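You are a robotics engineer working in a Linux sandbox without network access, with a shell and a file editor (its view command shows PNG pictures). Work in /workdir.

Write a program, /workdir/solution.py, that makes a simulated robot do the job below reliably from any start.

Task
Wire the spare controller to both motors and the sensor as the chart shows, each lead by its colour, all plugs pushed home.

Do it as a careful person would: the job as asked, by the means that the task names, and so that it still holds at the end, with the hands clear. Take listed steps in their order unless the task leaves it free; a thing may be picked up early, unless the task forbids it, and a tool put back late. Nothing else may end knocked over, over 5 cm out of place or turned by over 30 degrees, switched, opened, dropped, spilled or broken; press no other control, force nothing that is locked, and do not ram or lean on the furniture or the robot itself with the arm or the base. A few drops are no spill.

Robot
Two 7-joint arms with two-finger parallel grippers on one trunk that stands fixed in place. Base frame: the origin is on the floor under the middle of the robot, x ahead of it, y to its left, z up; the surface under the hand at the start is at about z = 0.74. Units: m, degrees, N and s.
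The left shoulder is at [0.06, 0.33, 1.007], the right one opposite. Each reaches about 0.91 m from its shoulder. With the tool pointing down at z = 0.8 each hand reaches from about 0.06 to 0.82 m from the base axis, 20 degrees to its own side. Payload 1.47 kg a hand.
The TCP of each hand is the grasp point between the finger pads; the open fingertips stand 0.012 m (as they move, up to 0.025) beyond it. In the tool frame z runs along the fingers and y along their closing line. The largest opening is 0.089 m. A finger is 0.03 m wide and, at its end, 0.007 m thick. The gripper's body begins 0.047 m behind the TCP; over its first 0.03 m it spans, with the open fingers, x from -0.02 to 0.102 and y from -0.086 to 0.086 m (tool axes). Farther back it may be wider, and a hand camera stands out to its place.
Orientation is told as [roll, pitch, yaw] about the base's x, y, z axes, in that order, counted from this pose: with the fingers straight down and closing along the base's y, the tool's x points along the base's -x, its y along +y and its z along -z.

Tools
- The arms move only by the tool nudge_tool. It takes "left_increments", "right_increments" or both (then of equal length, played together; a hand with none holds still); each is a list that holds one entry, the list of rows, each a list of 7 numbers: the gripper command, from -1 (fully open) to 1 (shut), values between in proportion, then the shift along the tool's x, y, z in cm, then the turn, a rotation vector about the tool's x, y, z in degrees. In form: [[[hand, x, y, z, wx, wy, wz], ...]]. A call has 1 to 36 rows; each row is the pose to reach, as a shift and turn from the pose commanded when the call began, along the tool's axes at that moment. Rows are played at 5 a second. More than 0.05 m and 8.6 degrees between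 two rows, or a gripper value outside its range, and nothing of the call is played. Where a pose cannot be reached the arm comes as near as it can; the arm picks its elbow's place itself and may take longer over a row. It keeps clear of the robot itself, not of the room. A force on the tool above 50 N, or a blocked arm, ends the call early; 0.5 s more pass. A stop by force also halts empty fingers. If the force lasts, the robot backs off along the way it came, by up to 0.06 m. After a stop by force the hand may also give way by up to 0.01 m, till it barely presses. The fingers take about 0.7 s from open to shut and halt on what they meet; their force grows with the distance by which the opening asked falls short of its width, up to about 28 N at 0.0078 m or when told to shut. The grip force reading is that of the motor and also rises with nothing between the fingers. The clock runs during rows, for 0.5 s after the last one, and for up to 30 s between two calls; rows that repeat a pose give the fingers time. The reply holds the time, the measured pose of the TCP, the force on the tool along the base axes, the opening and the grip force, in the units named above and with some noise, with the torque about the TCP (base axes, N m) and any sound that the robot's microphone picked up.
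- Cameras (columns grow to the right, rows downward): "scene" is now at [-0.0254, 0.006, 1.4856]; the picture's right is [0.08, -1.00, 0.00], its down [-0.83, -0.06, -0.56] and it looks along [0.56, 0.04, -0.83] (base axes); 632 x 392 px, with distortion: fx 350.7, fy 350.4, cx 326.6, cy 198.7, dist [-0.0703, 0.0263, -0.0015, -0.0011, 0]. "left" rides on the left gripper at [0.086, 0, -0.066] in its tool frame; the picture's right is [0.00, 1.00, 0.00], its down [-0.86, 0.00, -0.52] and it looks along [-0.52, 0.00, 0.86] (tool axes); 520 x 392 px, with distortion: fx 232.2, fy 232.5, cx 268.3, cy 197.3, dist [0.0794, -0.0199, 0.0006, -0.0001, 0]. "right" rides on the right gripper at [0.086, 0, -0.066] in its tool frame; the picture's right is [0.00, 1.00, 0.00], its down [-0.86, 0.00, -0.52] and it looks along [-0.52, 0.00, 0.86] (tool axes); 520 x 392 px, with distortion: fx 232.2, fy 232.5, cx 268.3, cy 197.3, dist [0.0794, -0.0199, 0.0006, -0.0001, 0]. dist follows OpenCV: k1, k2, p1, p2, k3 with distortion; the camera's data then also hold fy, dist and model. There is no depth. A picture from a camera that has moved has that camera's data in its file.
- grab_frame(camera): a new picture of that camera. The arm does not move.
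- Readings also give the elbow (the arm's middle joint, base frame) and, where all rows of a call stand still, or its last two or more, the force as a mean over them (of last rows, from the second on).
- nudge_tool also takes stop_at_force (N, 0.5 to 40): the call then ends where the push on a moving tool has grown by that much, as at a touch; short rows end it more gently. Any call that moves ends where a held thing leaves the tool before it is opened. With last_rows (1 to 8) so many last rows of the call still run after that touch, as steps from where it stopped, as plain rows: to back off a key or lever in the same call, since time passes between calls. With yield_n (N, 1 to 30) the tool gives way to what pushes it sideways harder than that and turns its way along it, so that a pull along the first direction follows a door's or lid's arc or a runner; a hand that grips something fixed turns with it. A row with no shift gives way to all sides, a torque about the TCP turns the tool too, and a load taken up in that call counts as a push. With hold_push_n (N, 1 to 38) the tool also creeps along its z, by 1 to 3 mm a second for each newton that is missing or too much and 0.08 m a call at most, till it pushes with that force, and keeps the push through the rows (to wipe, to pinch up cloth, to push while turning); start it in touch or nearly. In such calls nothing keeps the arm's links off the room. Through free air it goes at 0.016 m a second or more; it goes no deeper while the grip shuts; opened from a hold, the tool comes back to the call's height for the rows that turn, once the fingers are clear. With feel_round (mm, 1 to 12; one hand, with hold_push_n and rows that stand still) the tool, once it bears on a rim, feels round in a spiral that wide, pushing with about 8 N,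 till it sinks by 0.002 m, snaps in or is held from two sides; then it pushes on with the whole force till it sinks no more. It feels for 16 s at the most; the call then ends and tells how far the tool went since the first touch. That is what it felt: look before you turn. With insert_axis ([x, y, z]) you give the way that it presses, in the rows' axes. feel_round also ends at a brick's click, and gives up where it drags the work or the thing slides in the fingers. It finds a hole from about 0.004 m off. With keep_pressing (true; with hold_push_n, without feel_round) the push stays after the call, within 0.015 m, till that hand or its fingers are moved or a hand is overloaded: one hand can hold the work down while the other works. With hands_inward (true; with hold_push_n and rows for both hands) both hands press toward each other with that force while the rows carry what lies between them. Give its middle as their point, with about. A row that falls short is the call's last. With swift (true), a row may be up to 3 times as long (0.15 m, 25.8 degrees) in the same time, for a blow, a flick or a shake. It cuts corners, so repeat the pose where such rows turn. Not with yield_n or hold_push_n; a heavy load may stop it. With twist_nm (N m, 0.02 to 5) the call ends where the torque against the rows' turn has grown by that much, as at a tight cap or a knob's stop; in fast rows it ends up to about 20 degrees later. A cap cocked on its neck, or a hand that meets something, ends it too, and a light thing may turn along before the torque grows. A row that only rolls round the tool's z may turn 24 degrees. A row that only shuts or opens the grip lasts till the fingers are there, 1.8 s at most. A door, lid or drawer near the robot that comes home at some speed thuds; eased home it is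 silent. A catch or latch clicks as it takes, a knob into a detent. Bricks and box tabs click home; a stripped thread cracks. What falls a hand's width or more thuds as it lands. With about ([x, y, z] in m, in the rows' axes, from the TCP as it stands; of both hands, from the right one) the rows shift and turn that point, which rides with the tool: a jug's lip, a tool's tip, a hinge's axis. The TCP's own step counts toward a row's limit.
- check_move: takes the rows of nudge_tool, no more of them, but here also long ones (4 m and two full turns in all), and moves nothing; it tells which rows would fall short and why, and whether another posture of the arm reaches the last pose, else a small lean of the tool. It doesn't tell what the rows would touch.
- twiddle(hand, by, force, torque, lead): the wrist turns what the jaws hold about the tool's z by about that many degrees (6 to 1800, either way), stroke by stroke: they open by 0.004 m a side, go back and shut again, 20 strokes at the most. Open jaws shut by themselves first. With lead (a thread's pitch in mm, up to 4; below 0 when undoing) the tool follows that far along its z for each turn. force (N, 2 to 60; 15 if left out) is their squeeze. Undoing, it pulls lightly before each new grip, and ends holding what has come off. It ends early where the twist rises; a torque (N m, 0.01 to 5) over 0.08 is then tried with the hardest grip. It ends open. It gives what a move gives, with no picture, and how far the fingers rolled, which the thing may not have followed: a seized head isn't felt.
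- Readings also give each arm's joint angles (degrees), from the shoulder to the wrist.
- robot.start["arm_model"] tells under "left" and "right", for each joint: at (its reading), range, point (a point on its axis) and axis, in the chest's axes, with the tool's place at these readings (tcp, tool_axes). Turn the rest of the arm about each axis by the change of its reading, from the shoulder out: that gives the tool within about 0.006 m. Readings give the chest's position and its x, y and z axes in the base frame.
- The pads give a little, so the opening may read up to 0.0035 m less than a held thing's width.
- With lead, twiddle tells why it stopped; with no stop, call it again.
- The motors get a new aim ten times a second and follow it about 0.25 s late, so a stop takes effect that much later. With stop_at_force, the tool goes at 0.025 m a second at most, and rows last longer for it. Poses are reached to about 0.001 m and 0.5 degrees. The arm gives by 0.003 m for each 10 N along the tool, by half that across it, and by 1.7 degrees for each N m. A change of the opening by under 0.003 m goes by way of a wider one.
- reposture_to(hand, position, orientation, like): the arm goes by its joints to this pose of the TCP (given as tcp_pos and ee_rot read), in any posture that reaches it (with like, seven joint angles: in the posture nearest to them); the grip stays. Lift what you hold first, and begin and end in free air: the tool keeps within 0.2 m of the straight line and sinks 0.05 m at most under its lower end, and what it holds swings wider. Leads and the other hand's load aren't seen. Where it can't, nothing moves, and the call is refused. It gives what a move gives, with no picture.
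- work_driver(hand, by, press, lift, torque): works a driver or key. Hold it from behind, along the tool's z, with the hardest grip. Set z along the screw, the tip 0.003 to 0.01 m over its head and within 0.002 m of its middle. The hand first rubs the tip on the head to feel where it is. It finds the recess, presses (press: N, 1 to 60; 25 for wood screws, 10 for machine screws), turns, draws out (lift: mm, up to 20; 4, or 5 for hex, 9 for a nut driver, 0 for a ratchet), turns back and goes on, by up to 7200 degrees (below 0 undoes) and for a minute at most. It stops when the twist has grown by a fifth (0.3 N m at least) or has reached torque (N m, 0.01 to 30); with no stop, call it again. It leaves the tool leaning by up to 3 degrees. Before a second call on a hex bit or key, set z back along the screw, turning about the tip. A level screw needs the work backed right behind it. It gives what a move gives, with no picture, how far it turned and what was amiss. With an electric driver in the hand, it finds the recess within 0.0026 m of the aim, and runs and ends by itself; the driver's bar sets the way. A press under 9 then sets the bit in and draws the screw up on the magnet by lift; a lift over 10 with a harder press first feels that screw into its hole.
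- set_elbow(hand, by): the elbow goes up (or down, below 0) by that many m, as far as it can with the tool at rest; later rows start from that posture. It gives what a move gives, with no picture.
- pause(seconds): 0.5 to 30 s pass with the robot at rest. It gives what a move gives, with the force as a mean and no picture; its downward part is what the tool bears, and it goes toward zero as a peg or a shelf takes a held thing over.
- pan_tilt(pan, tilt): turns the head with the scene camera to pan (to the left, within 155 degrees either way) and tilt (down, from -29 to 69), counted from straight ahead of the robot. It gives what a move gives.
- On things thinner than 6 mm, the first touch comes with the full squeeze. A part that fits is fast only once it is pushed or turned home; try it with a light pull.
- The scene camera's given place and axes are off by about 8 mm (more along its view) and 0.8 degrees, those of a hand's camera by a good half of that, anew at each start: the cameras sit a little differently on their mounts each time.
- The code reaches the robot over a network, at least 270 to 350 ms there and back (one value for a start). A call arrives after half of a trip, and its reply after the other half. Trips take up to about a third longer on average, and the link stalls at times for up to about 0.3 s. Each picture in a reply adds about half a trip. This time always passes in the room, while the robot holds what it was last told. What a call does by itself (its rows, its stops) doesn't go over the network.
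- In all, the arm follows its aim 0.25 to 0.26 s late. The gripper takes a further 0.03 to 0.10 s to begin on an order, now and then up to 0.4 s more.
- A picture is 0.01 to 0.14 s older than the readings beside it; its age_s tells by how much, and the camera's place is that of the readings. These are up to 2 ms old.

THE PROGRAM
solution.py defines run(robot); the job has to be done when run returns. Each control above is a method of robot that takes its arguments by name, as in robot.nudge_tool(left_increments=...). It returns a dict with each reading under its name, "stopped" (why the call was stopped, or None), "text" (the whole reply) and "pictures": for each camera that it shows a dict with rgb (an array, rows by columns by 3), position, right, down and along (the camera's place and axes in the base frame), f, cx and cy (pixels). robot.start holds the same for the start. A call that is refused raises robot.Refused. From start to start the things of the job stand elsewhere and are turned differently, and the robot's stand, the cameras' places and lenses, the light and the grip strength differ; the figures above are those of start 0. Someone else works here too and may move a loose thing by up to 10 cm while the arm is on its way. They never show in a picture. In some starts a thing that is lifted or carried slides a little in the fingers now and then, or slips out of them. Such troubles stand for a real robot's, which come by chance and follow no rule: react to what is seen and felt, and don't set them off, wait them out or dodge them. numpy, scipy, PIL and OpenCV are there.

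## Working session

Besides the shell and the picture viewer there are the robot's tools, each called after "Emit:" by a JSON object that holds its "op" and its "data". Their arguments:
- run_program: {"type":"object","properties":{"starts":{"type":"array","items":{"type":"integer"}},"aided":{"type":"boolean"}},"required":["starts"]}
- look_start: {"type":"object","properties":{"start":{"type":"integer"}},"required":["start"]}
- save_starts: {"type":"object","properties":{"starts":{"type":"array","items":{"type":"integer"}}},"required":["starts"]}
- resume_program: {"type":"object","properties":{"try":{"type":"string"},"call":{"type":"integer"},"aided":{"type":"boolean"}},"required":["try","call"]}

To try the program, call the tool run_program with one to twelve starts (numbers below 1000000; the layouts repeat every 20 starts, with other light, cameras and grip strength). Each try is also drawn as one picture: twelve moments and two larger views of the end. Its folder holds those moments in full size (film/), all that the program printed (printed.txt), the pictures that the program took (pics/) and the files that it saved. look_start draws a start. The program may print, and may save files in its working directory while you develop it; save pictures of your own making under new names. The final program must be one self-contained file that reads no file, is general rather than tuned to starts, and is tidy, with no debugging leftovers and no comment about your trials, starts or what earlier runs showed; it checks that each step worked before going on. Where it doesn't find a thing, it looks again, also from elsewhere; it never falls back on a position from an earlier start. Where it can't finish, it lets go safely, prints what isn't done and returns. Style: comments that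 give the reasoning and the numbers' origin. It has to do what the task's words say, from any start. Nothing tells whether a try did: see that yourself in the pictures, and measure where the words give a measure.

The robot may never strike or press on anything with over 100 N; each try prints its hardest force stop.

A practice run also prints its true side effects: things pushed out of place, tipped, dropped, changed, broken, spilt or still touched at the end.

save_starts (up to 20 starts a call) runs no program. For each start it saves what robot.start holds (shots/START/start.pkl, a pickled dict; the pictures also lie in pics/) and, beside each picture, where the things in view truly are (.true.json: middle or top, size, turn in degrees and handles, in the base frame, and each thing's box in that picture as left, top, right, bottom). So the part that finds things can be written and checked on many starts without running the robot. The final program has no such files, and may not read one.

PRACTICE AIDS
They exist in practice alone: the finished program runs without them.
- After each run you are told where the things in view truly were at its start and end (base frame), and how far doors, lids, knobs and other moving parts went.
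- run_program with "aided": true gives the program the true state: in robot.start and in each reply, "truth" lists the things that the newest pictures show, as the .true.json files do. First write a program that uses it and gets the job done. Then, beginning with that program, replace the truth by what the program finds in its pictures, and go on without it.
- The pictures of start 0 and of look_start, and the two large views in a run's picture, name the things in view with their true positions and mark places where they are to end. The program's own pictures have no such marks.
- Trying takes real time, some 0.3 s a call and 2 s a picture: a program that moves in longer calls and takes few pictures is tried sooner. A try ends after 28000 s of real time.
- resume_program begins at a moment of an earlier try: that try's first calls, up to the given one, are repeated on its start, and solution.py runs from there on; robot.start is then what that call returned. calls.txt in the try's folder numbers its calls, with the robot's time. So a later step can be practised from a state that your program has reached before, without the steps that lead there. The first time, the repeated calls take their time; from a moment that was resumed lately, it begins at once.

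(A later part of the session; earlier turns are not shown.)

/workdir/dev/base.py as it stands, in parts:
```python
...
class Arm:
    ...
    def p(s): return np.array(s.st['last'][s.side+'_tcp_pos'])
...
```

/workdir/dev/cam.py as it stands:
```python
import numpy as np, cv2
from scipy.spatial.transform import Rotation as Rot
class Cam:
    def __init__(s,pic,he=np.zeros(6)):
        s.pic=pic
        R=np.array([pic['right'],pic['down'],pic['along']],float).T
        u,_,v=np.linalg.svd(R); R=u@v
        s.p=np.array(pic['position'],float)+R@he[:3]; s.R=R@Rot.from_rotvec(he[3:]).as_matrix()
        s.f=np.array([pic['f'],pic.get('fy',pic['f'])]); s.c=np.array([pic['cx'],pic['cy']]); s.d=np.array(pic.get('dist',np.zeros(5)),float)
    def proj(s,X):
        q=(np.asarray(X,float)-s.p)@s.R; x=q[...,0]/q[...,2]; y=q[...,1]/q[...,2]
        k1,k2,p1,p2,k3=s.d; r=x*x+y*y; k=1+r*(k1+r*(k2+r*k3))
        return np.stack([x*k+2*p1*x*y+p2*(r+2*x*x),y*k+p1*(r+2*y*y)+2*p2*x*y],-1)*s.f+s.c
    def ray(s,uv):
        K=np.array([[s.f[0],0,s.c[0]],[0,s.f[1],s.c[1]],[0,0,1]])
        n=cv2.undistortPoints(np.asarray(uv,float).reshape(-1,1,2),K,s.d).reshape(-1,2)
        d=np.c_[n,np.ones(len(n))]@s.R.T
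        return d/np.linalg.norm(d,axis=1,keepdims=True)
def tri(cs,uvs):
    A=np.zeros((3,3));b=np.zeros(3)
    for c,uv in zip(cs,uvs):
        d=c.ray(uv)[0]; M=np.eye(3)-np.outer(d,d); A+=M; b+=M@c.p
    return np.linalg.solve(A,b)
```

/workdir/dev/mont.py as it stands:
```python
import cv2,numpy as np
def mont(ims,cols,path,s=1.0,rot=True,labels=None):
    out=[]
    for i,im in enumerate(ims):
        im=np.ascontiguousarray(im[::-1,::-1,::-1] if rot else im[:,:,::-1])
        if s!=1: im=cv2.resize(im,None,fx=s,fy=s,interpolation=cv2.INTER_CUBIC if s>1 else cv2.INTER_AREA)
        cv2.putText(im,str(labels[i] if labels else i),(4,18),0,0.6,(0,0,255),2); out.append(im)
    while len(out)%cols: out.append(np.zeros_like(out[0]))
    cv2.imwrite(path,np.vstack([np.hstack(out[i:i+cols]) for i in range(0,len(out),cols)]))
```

View /workdir/pics/a.png

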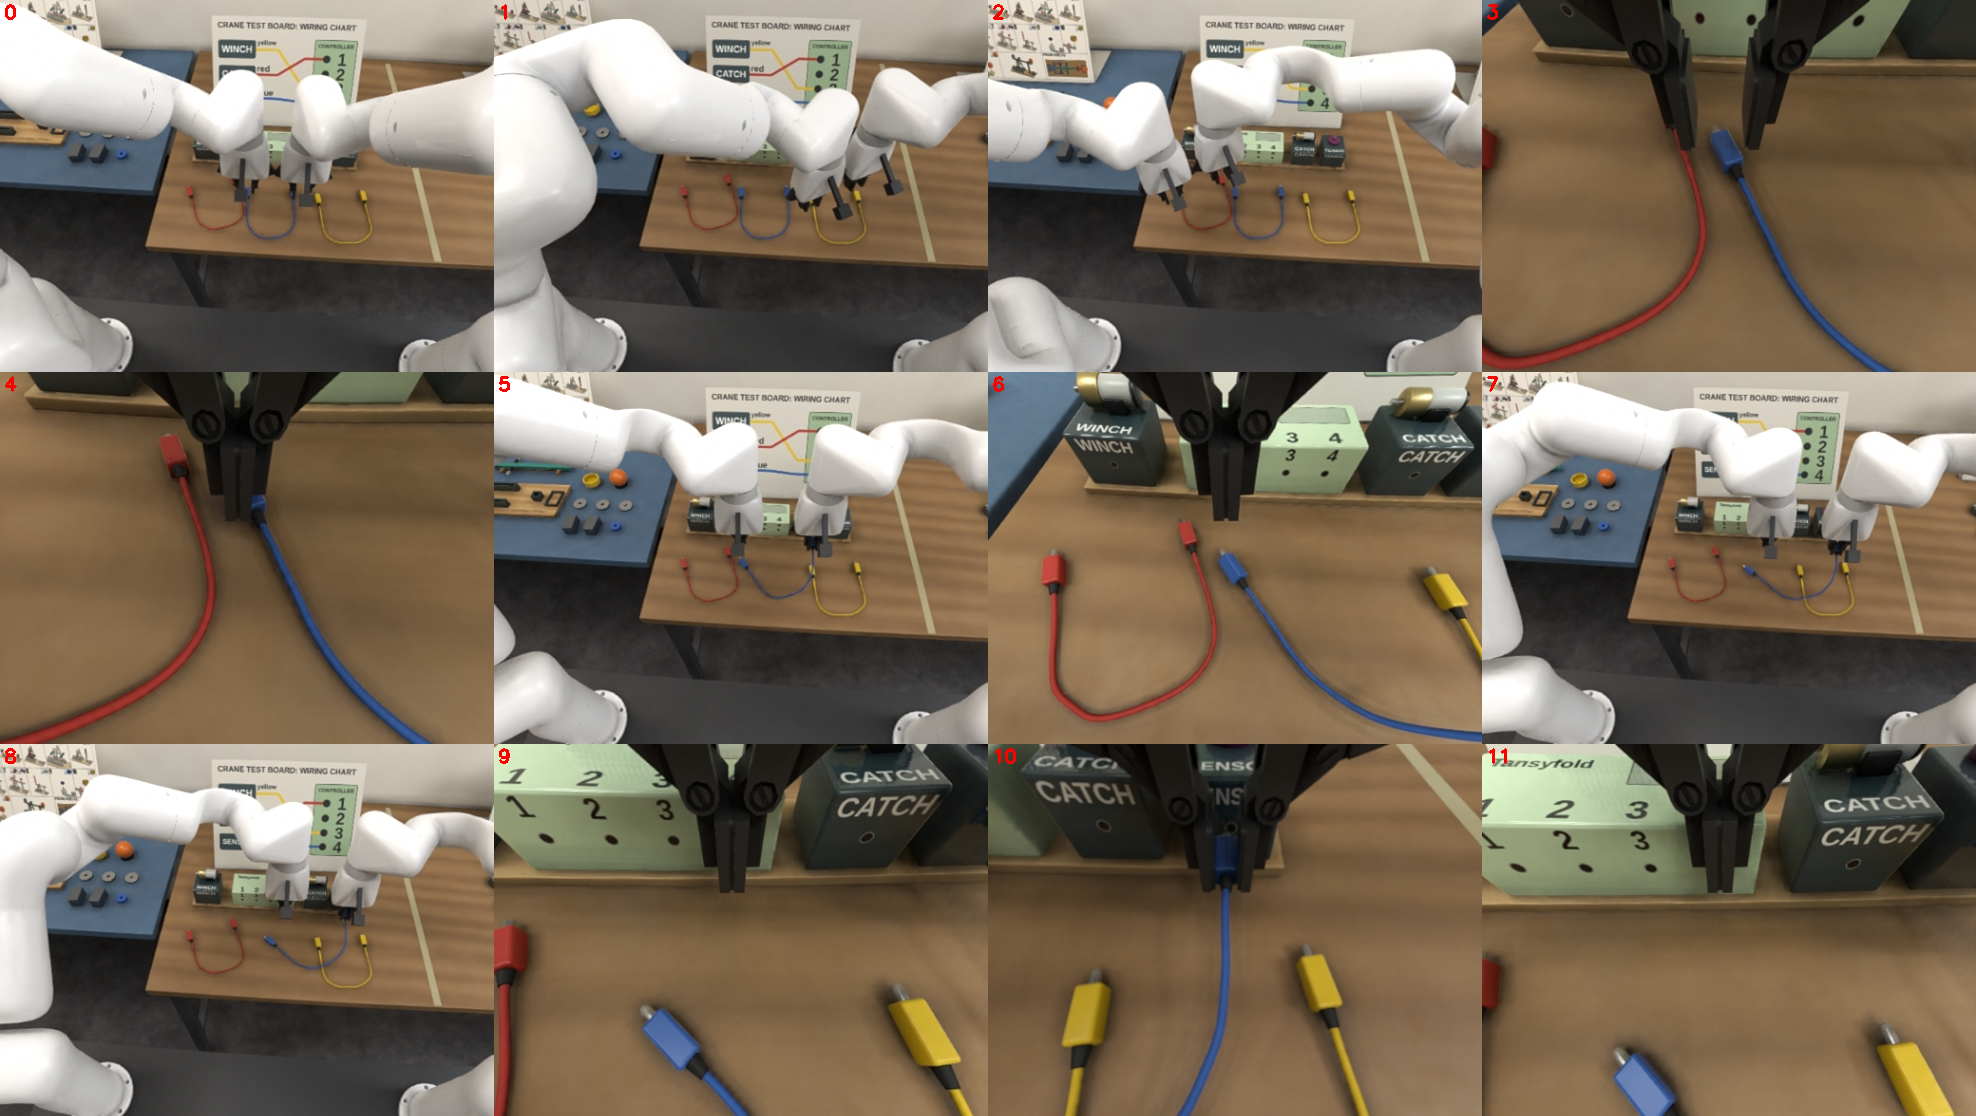

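```bash
cd /workdir/dev; cat > t3.py <<'EOF'
from cam import *; from mont import *; import pickle
P=pickle.load(open('e0.pkl','rb')); he=np.load('e0cal.npz')['he']
O=np.array([0.5614,0.0314,0.74])
def grid(t,n,ox,oy):
    t=np.clip(t*1.5,0,255).astype(np.uint8); t[::4,ox%n::n]=255; t[oy%n::n,::4]=255; t[:,ox]=(255,0,0); t[oy]=(255,0,0); return t
rows=[]
s=np.arange(300,-300,-1/3)*1e-3
for i in (3,):
    z=np.arange(120,-10,-1/3)*1e-3
    G=O+s[None,:,None]*[0,1,0]+z[:,None,None]*[0,0,1]
    uv=Cam(P[i],he).proj(G).astype(np.float32); rows.append(grid(cv2.remap(P[i]['rgb'],uv[...,0],uv[...,1],cv2.INTER_CUBIC),30,900,360))
for h,lo in ((0.072,-10),(0.009,-30)):
    a=np.arange(90,lo,-1/3)*1e-3
    G=O+s[None,:,None]*[0,1,0]+a[:,None,None]*[1,0,0]+[0,0,h]
    uv=Cam(P[0],he).proj(G).astype(np.float32); rows.append(grid(cv2.remap(P[0]['rgb'],uv[...,0],uv[...,1],cv2.INTER_CUBIC),30,900,270))
cv2.imwrite('../pics/a.png',np.vstack(rows)[...,::-1])
d=pickle.load(open('../shots/0/start.pkl','rb'))['pictures']
def hit(c,uv,z=0.74): r=c.ray(uv)[0]; return c.p+r*(z-c.p[2])/r[2]
print('front edge',hit(Cam(d['right']),(300,27))-O, 'left edge',hit(Cam(d['left'],he),(412,60))-O,hit(Cam(d['scene']),(210,261))-O)
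EOF
python3 t3.py
```

```text
front edge [-0.25988401 -0.19085664  0.        ] left edge [-0.19154013  0.27264447  0.        ] [-0.27980742  0.26832489  0.        ]
```

View /workdir/pics/a.png

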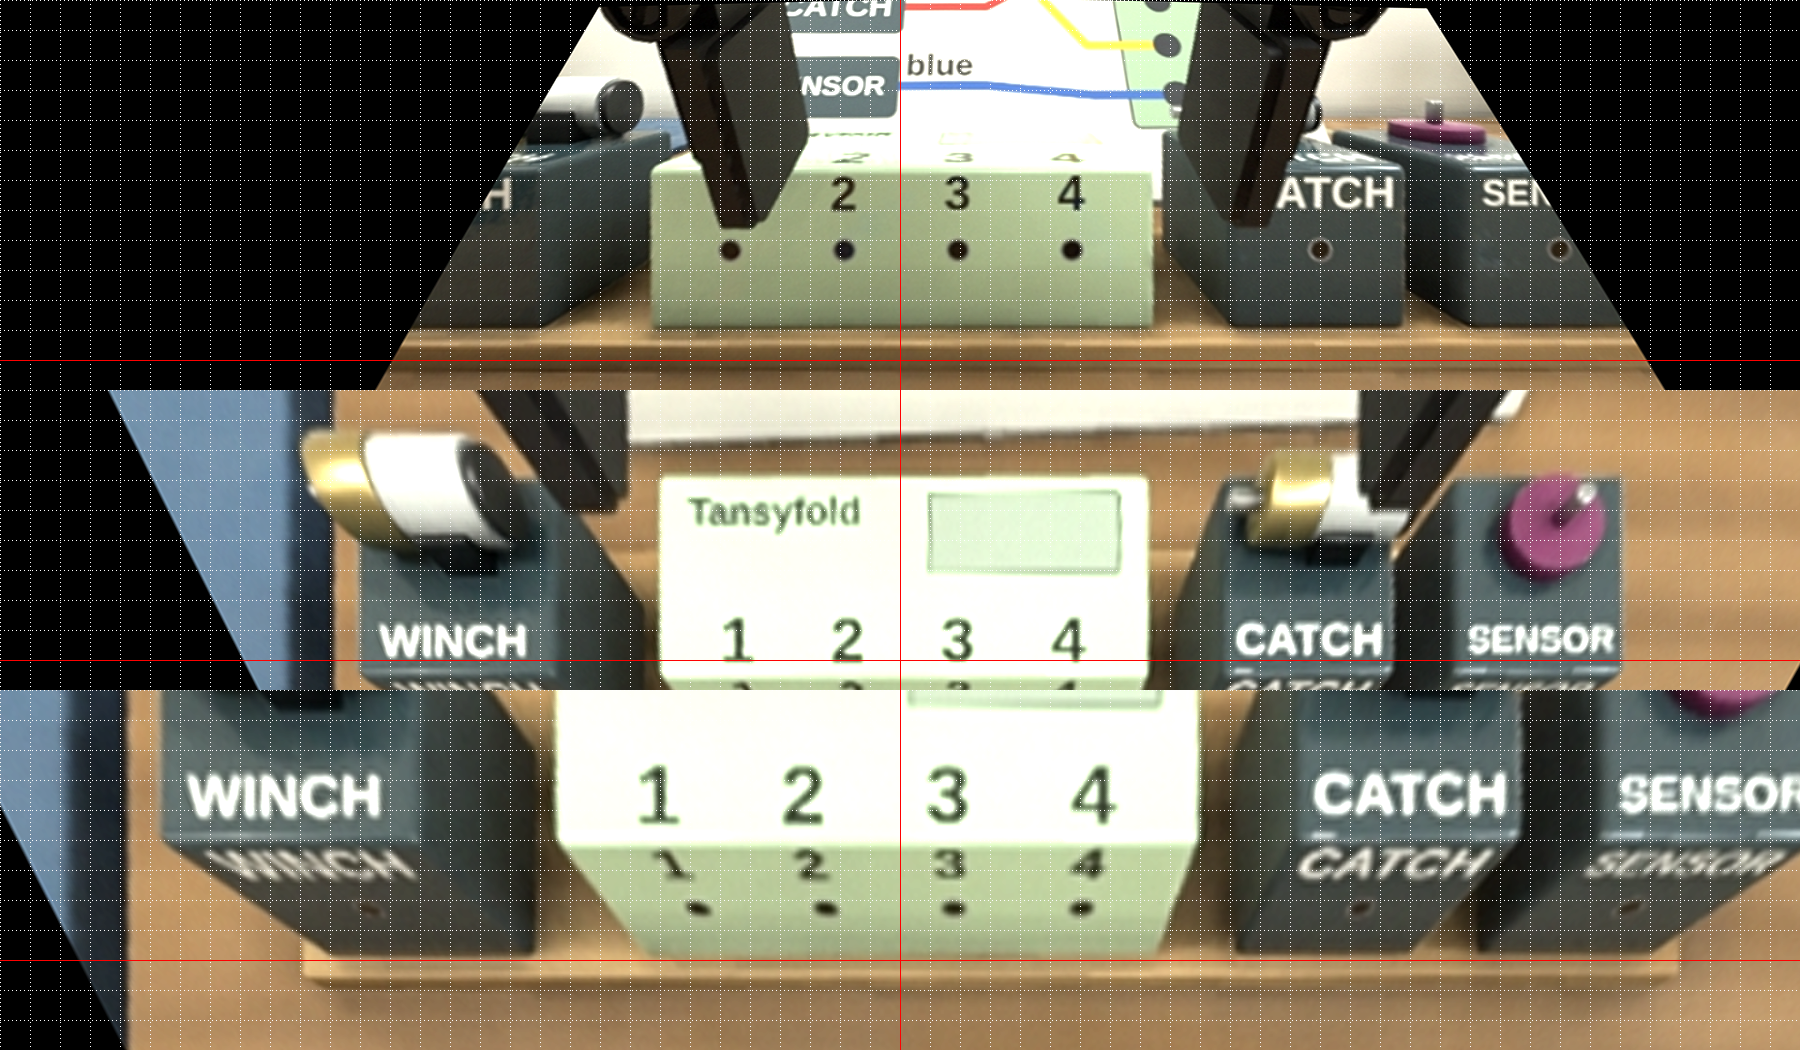

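```bash
cd /workdir/dev; cat > t4.py <<'EOF'
from cam import *; from mont import *; import pickle,json
np.set_printoptions(precision=2,suppress=True,linewidth=170)
S={}
tiles=[]
for i in range(20):
    d=pickle.load(open(f'../shots/{i}/start.pkl','rb'))['pictures']
    for cn in ('left','right'):
        th=json.load(open(f'../shots/{i}/pics/000_{cn}.true.json'))['things']
        im=d[cn]['rgb'].astype(float); c=Cam(d[cn])
        pl=[t for t in th if 'plug' in t['name']]
        if not pl: continue
        W=np.concatenate([im[max(0,t['box'][1]-15):t['box'][3]+15,max(0,t['box'][0]-15):t['box'][2]+15].reshape(-1,3) for t in pl]); w=np.median(W,0)
        f=lambda v:[np.log((v[0]+6)/(v[1]+6)),np.log((v[1]+6)/(v[2]+6)),v[1]]
        S.setdefault('wood',[]).append(f(w))
        S.setdefault('finger',[]).append(np.median(im[330:360,105:125].reshape(-1,3),0))
        for t in pl:
            b=t['box']; 
            if b[0]<5 or b[2]>515 or b[1]<5: continue
            v=im[(b[1]+b[3])//2,(b[0]+b[2])//2]; S.setdefault(t['name'],[]).append(np.array(f(v))-[*f(w)[:2],0])
            if t['tilt']!=90: print(i,t['name'],t['tilt'])
    th=json.load(open(f'../shots/{i}/pics/000_scene.true.json'))['things']
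    for t in th:
        if 'chart' in t['name'] and i in (0,14,8,16):
            a=np.radians(t['yaw']+90); ax=np.array([np.cos(a),np.sin(a),0]); ay=np.array([-np.sin(a),np.cos(a),0])
            O=np.array([*t['centre'][:2],0.74])-ax*0.0965; le=np.radians(22); up=ax*np.sin(le)+np.array([0,0,np.cos(le)])
            s=np.arange(250,-250,-0.6667)*1e-3; h=np.arange(320,-40,-0.6667)*1e-3
            uv=Cam(d['scene']).proj(O+s[None,:,None]*ay+h[:,None,None]*up).astype(np.float32)
            t=cv2.remap(d['scene']['rgb'],uv[...,0],uv[...,1],cv2.INTER_CUBIC); t[::4,15::30]=0; t[::30,::4]=0; t[480]=t[:,375]=(255,0,0); tiles.append(t)
for k,v in S.items(): print(k,np.percentile(v,[0,10,50,90,100],axis=0).T.tolist().__repr__()[:0],*np.percentile(v,[0,10,50,90,100],axis=0).T)
mont(tiles,2,'../pics/a.png',rot=False)
EOF
python3 t4.py
```

```text
Traceback (most recent call last):
  File "/workdir/dev/t4.py", line 12, in <module>
    W=np.concatenate([im[max(0,t['box'][1]-15):t['box'][3]+15,max(0,t['box'][0]-15):t['box'][2]+15].reshape(-1,3) for t in pl]); w=np.median(W,0)
                               ~^^^^^^^
KeyError: 'box'
```

View /workdir/pics/a.png

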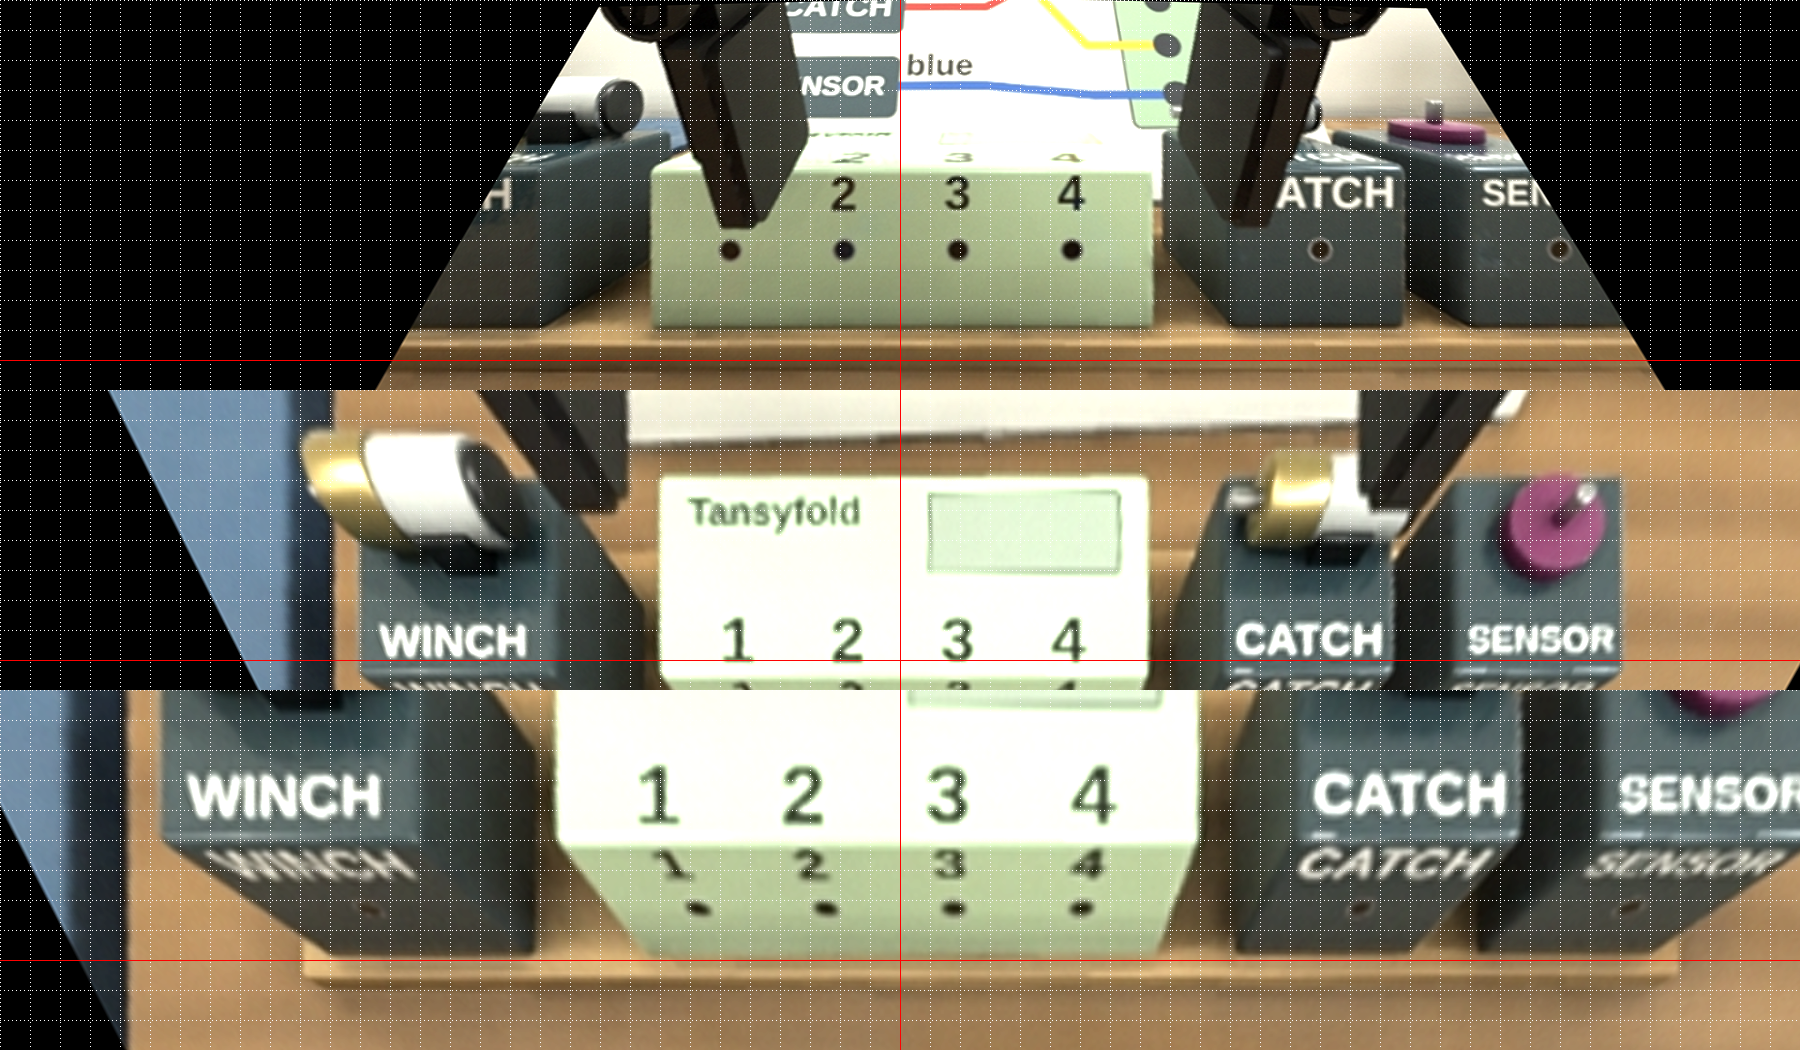

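```bash
cd /workdir/dev; sed -i "s/if 'plug' in t\['name'\]\]/if 'plug' in t['name'] and 'box' in t]/" t4.py; python3 t4.py && echo ok
```

```text
9 red plug 89
12 yellow plug 88
13 red plug 88
15 yellow plug 88
15 yellow plug 88
wood  [0.09 0.19 0.24 0.28 0.33] [0.19 0.27 0.31 0.35 0.4 ] [ 72.   82.   96.  110.2 117. ]
finger  [ 2.  10.9 24.5 36.  40. ] [ 2.  9. 24. 33. 37.] [ 2.  7. 21. 29. 38.]
yellow plug  [-0.1  -0.09 -0.07 -0.06 -0.04] [0.4  0.55 0.76 0.99 1.06] [111.  146.6 170.  192.6 210. ]
red plug  [0.34 0.47 0.68 0.76 0.79] [-0.25 -0.23 -0.19 -0.16 -0.15] [ 38.   51.   61.   83.2 119. ]
blue plug  [-0.71 -0.69 -0.64 -0.53 -0.37] [-0.85 -0.83 -0.79 -0.72 -0.57] [ 65.   77.9  86.  101.1 144. ]
ok
```

View /workdir/pics/a.png

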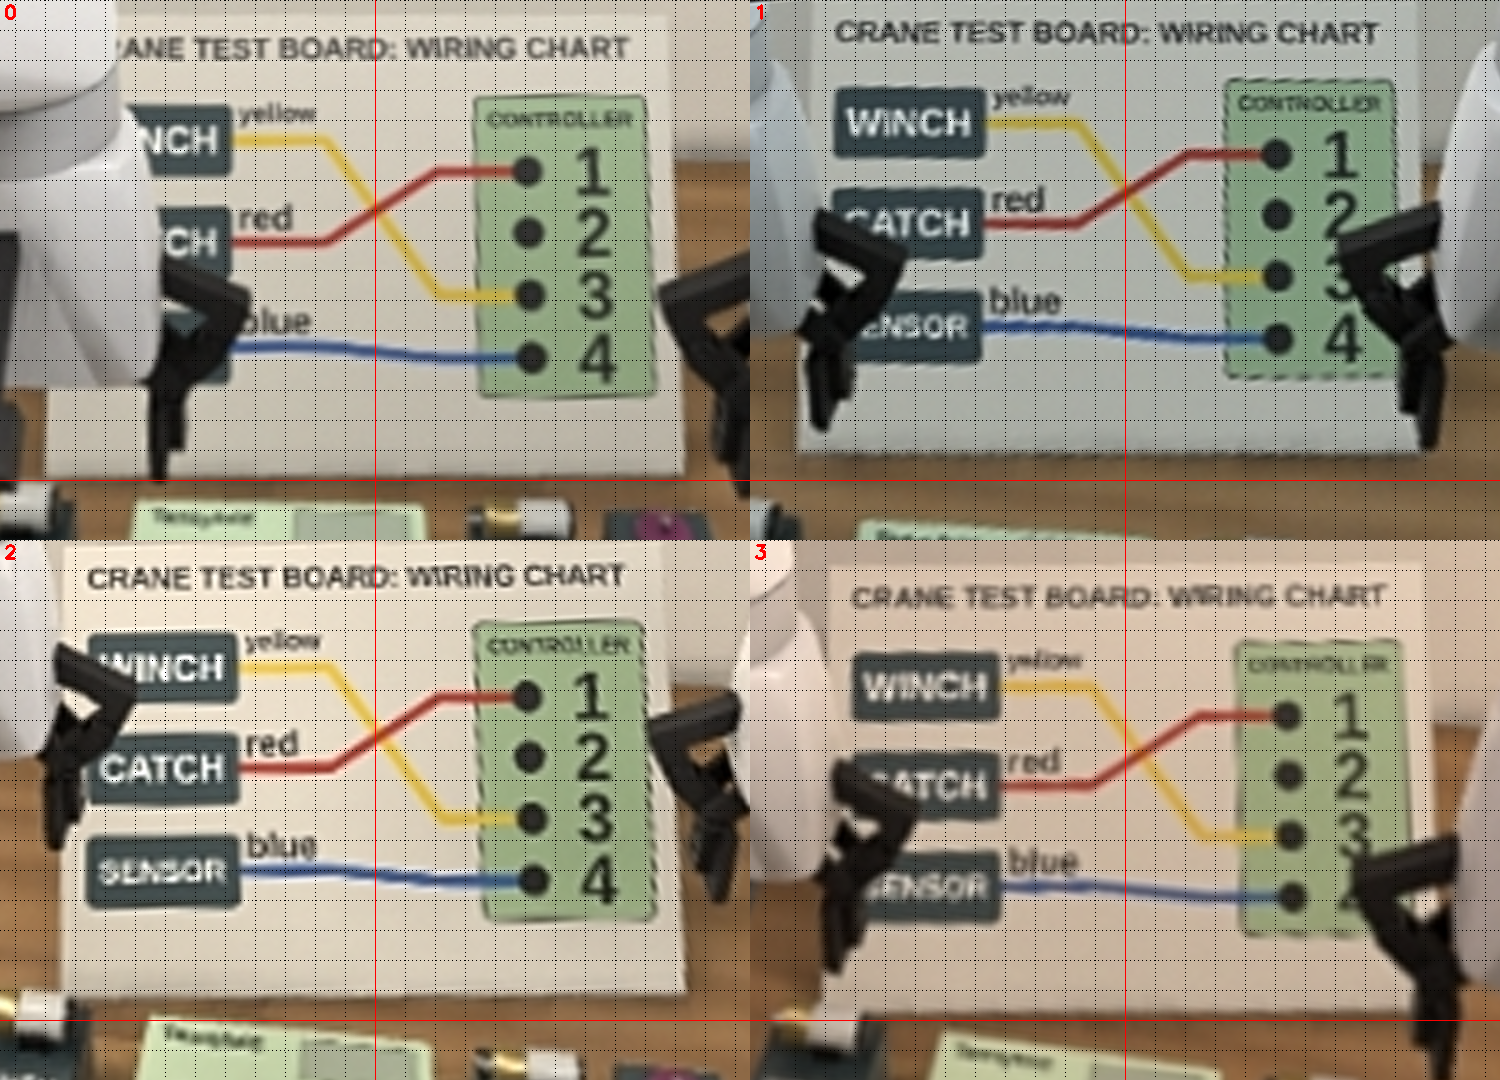

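```bash
cd /workdir/dev; python3 -c "
from mont import *; import pickle
P=[p for p in pickle.load(open('../runs/004_start0/pics.pkl','rb')) if p['side']=='left']
Q=[p for p in pickle.load(open('../runs/005_start0/pics.pkl','rb')) if p['side']=='right']
def crop(p): return np.clip(p['rgb'][::-1,::-1][70:180,220:285]*2.2,0,255).astype(np.uint8)
mont([crop(p) for p in (P[5],P[6],P[7],Q[0],Q[1])],5,'../pics/a.png',6,rot=False)"
```

```text
(no output)
```

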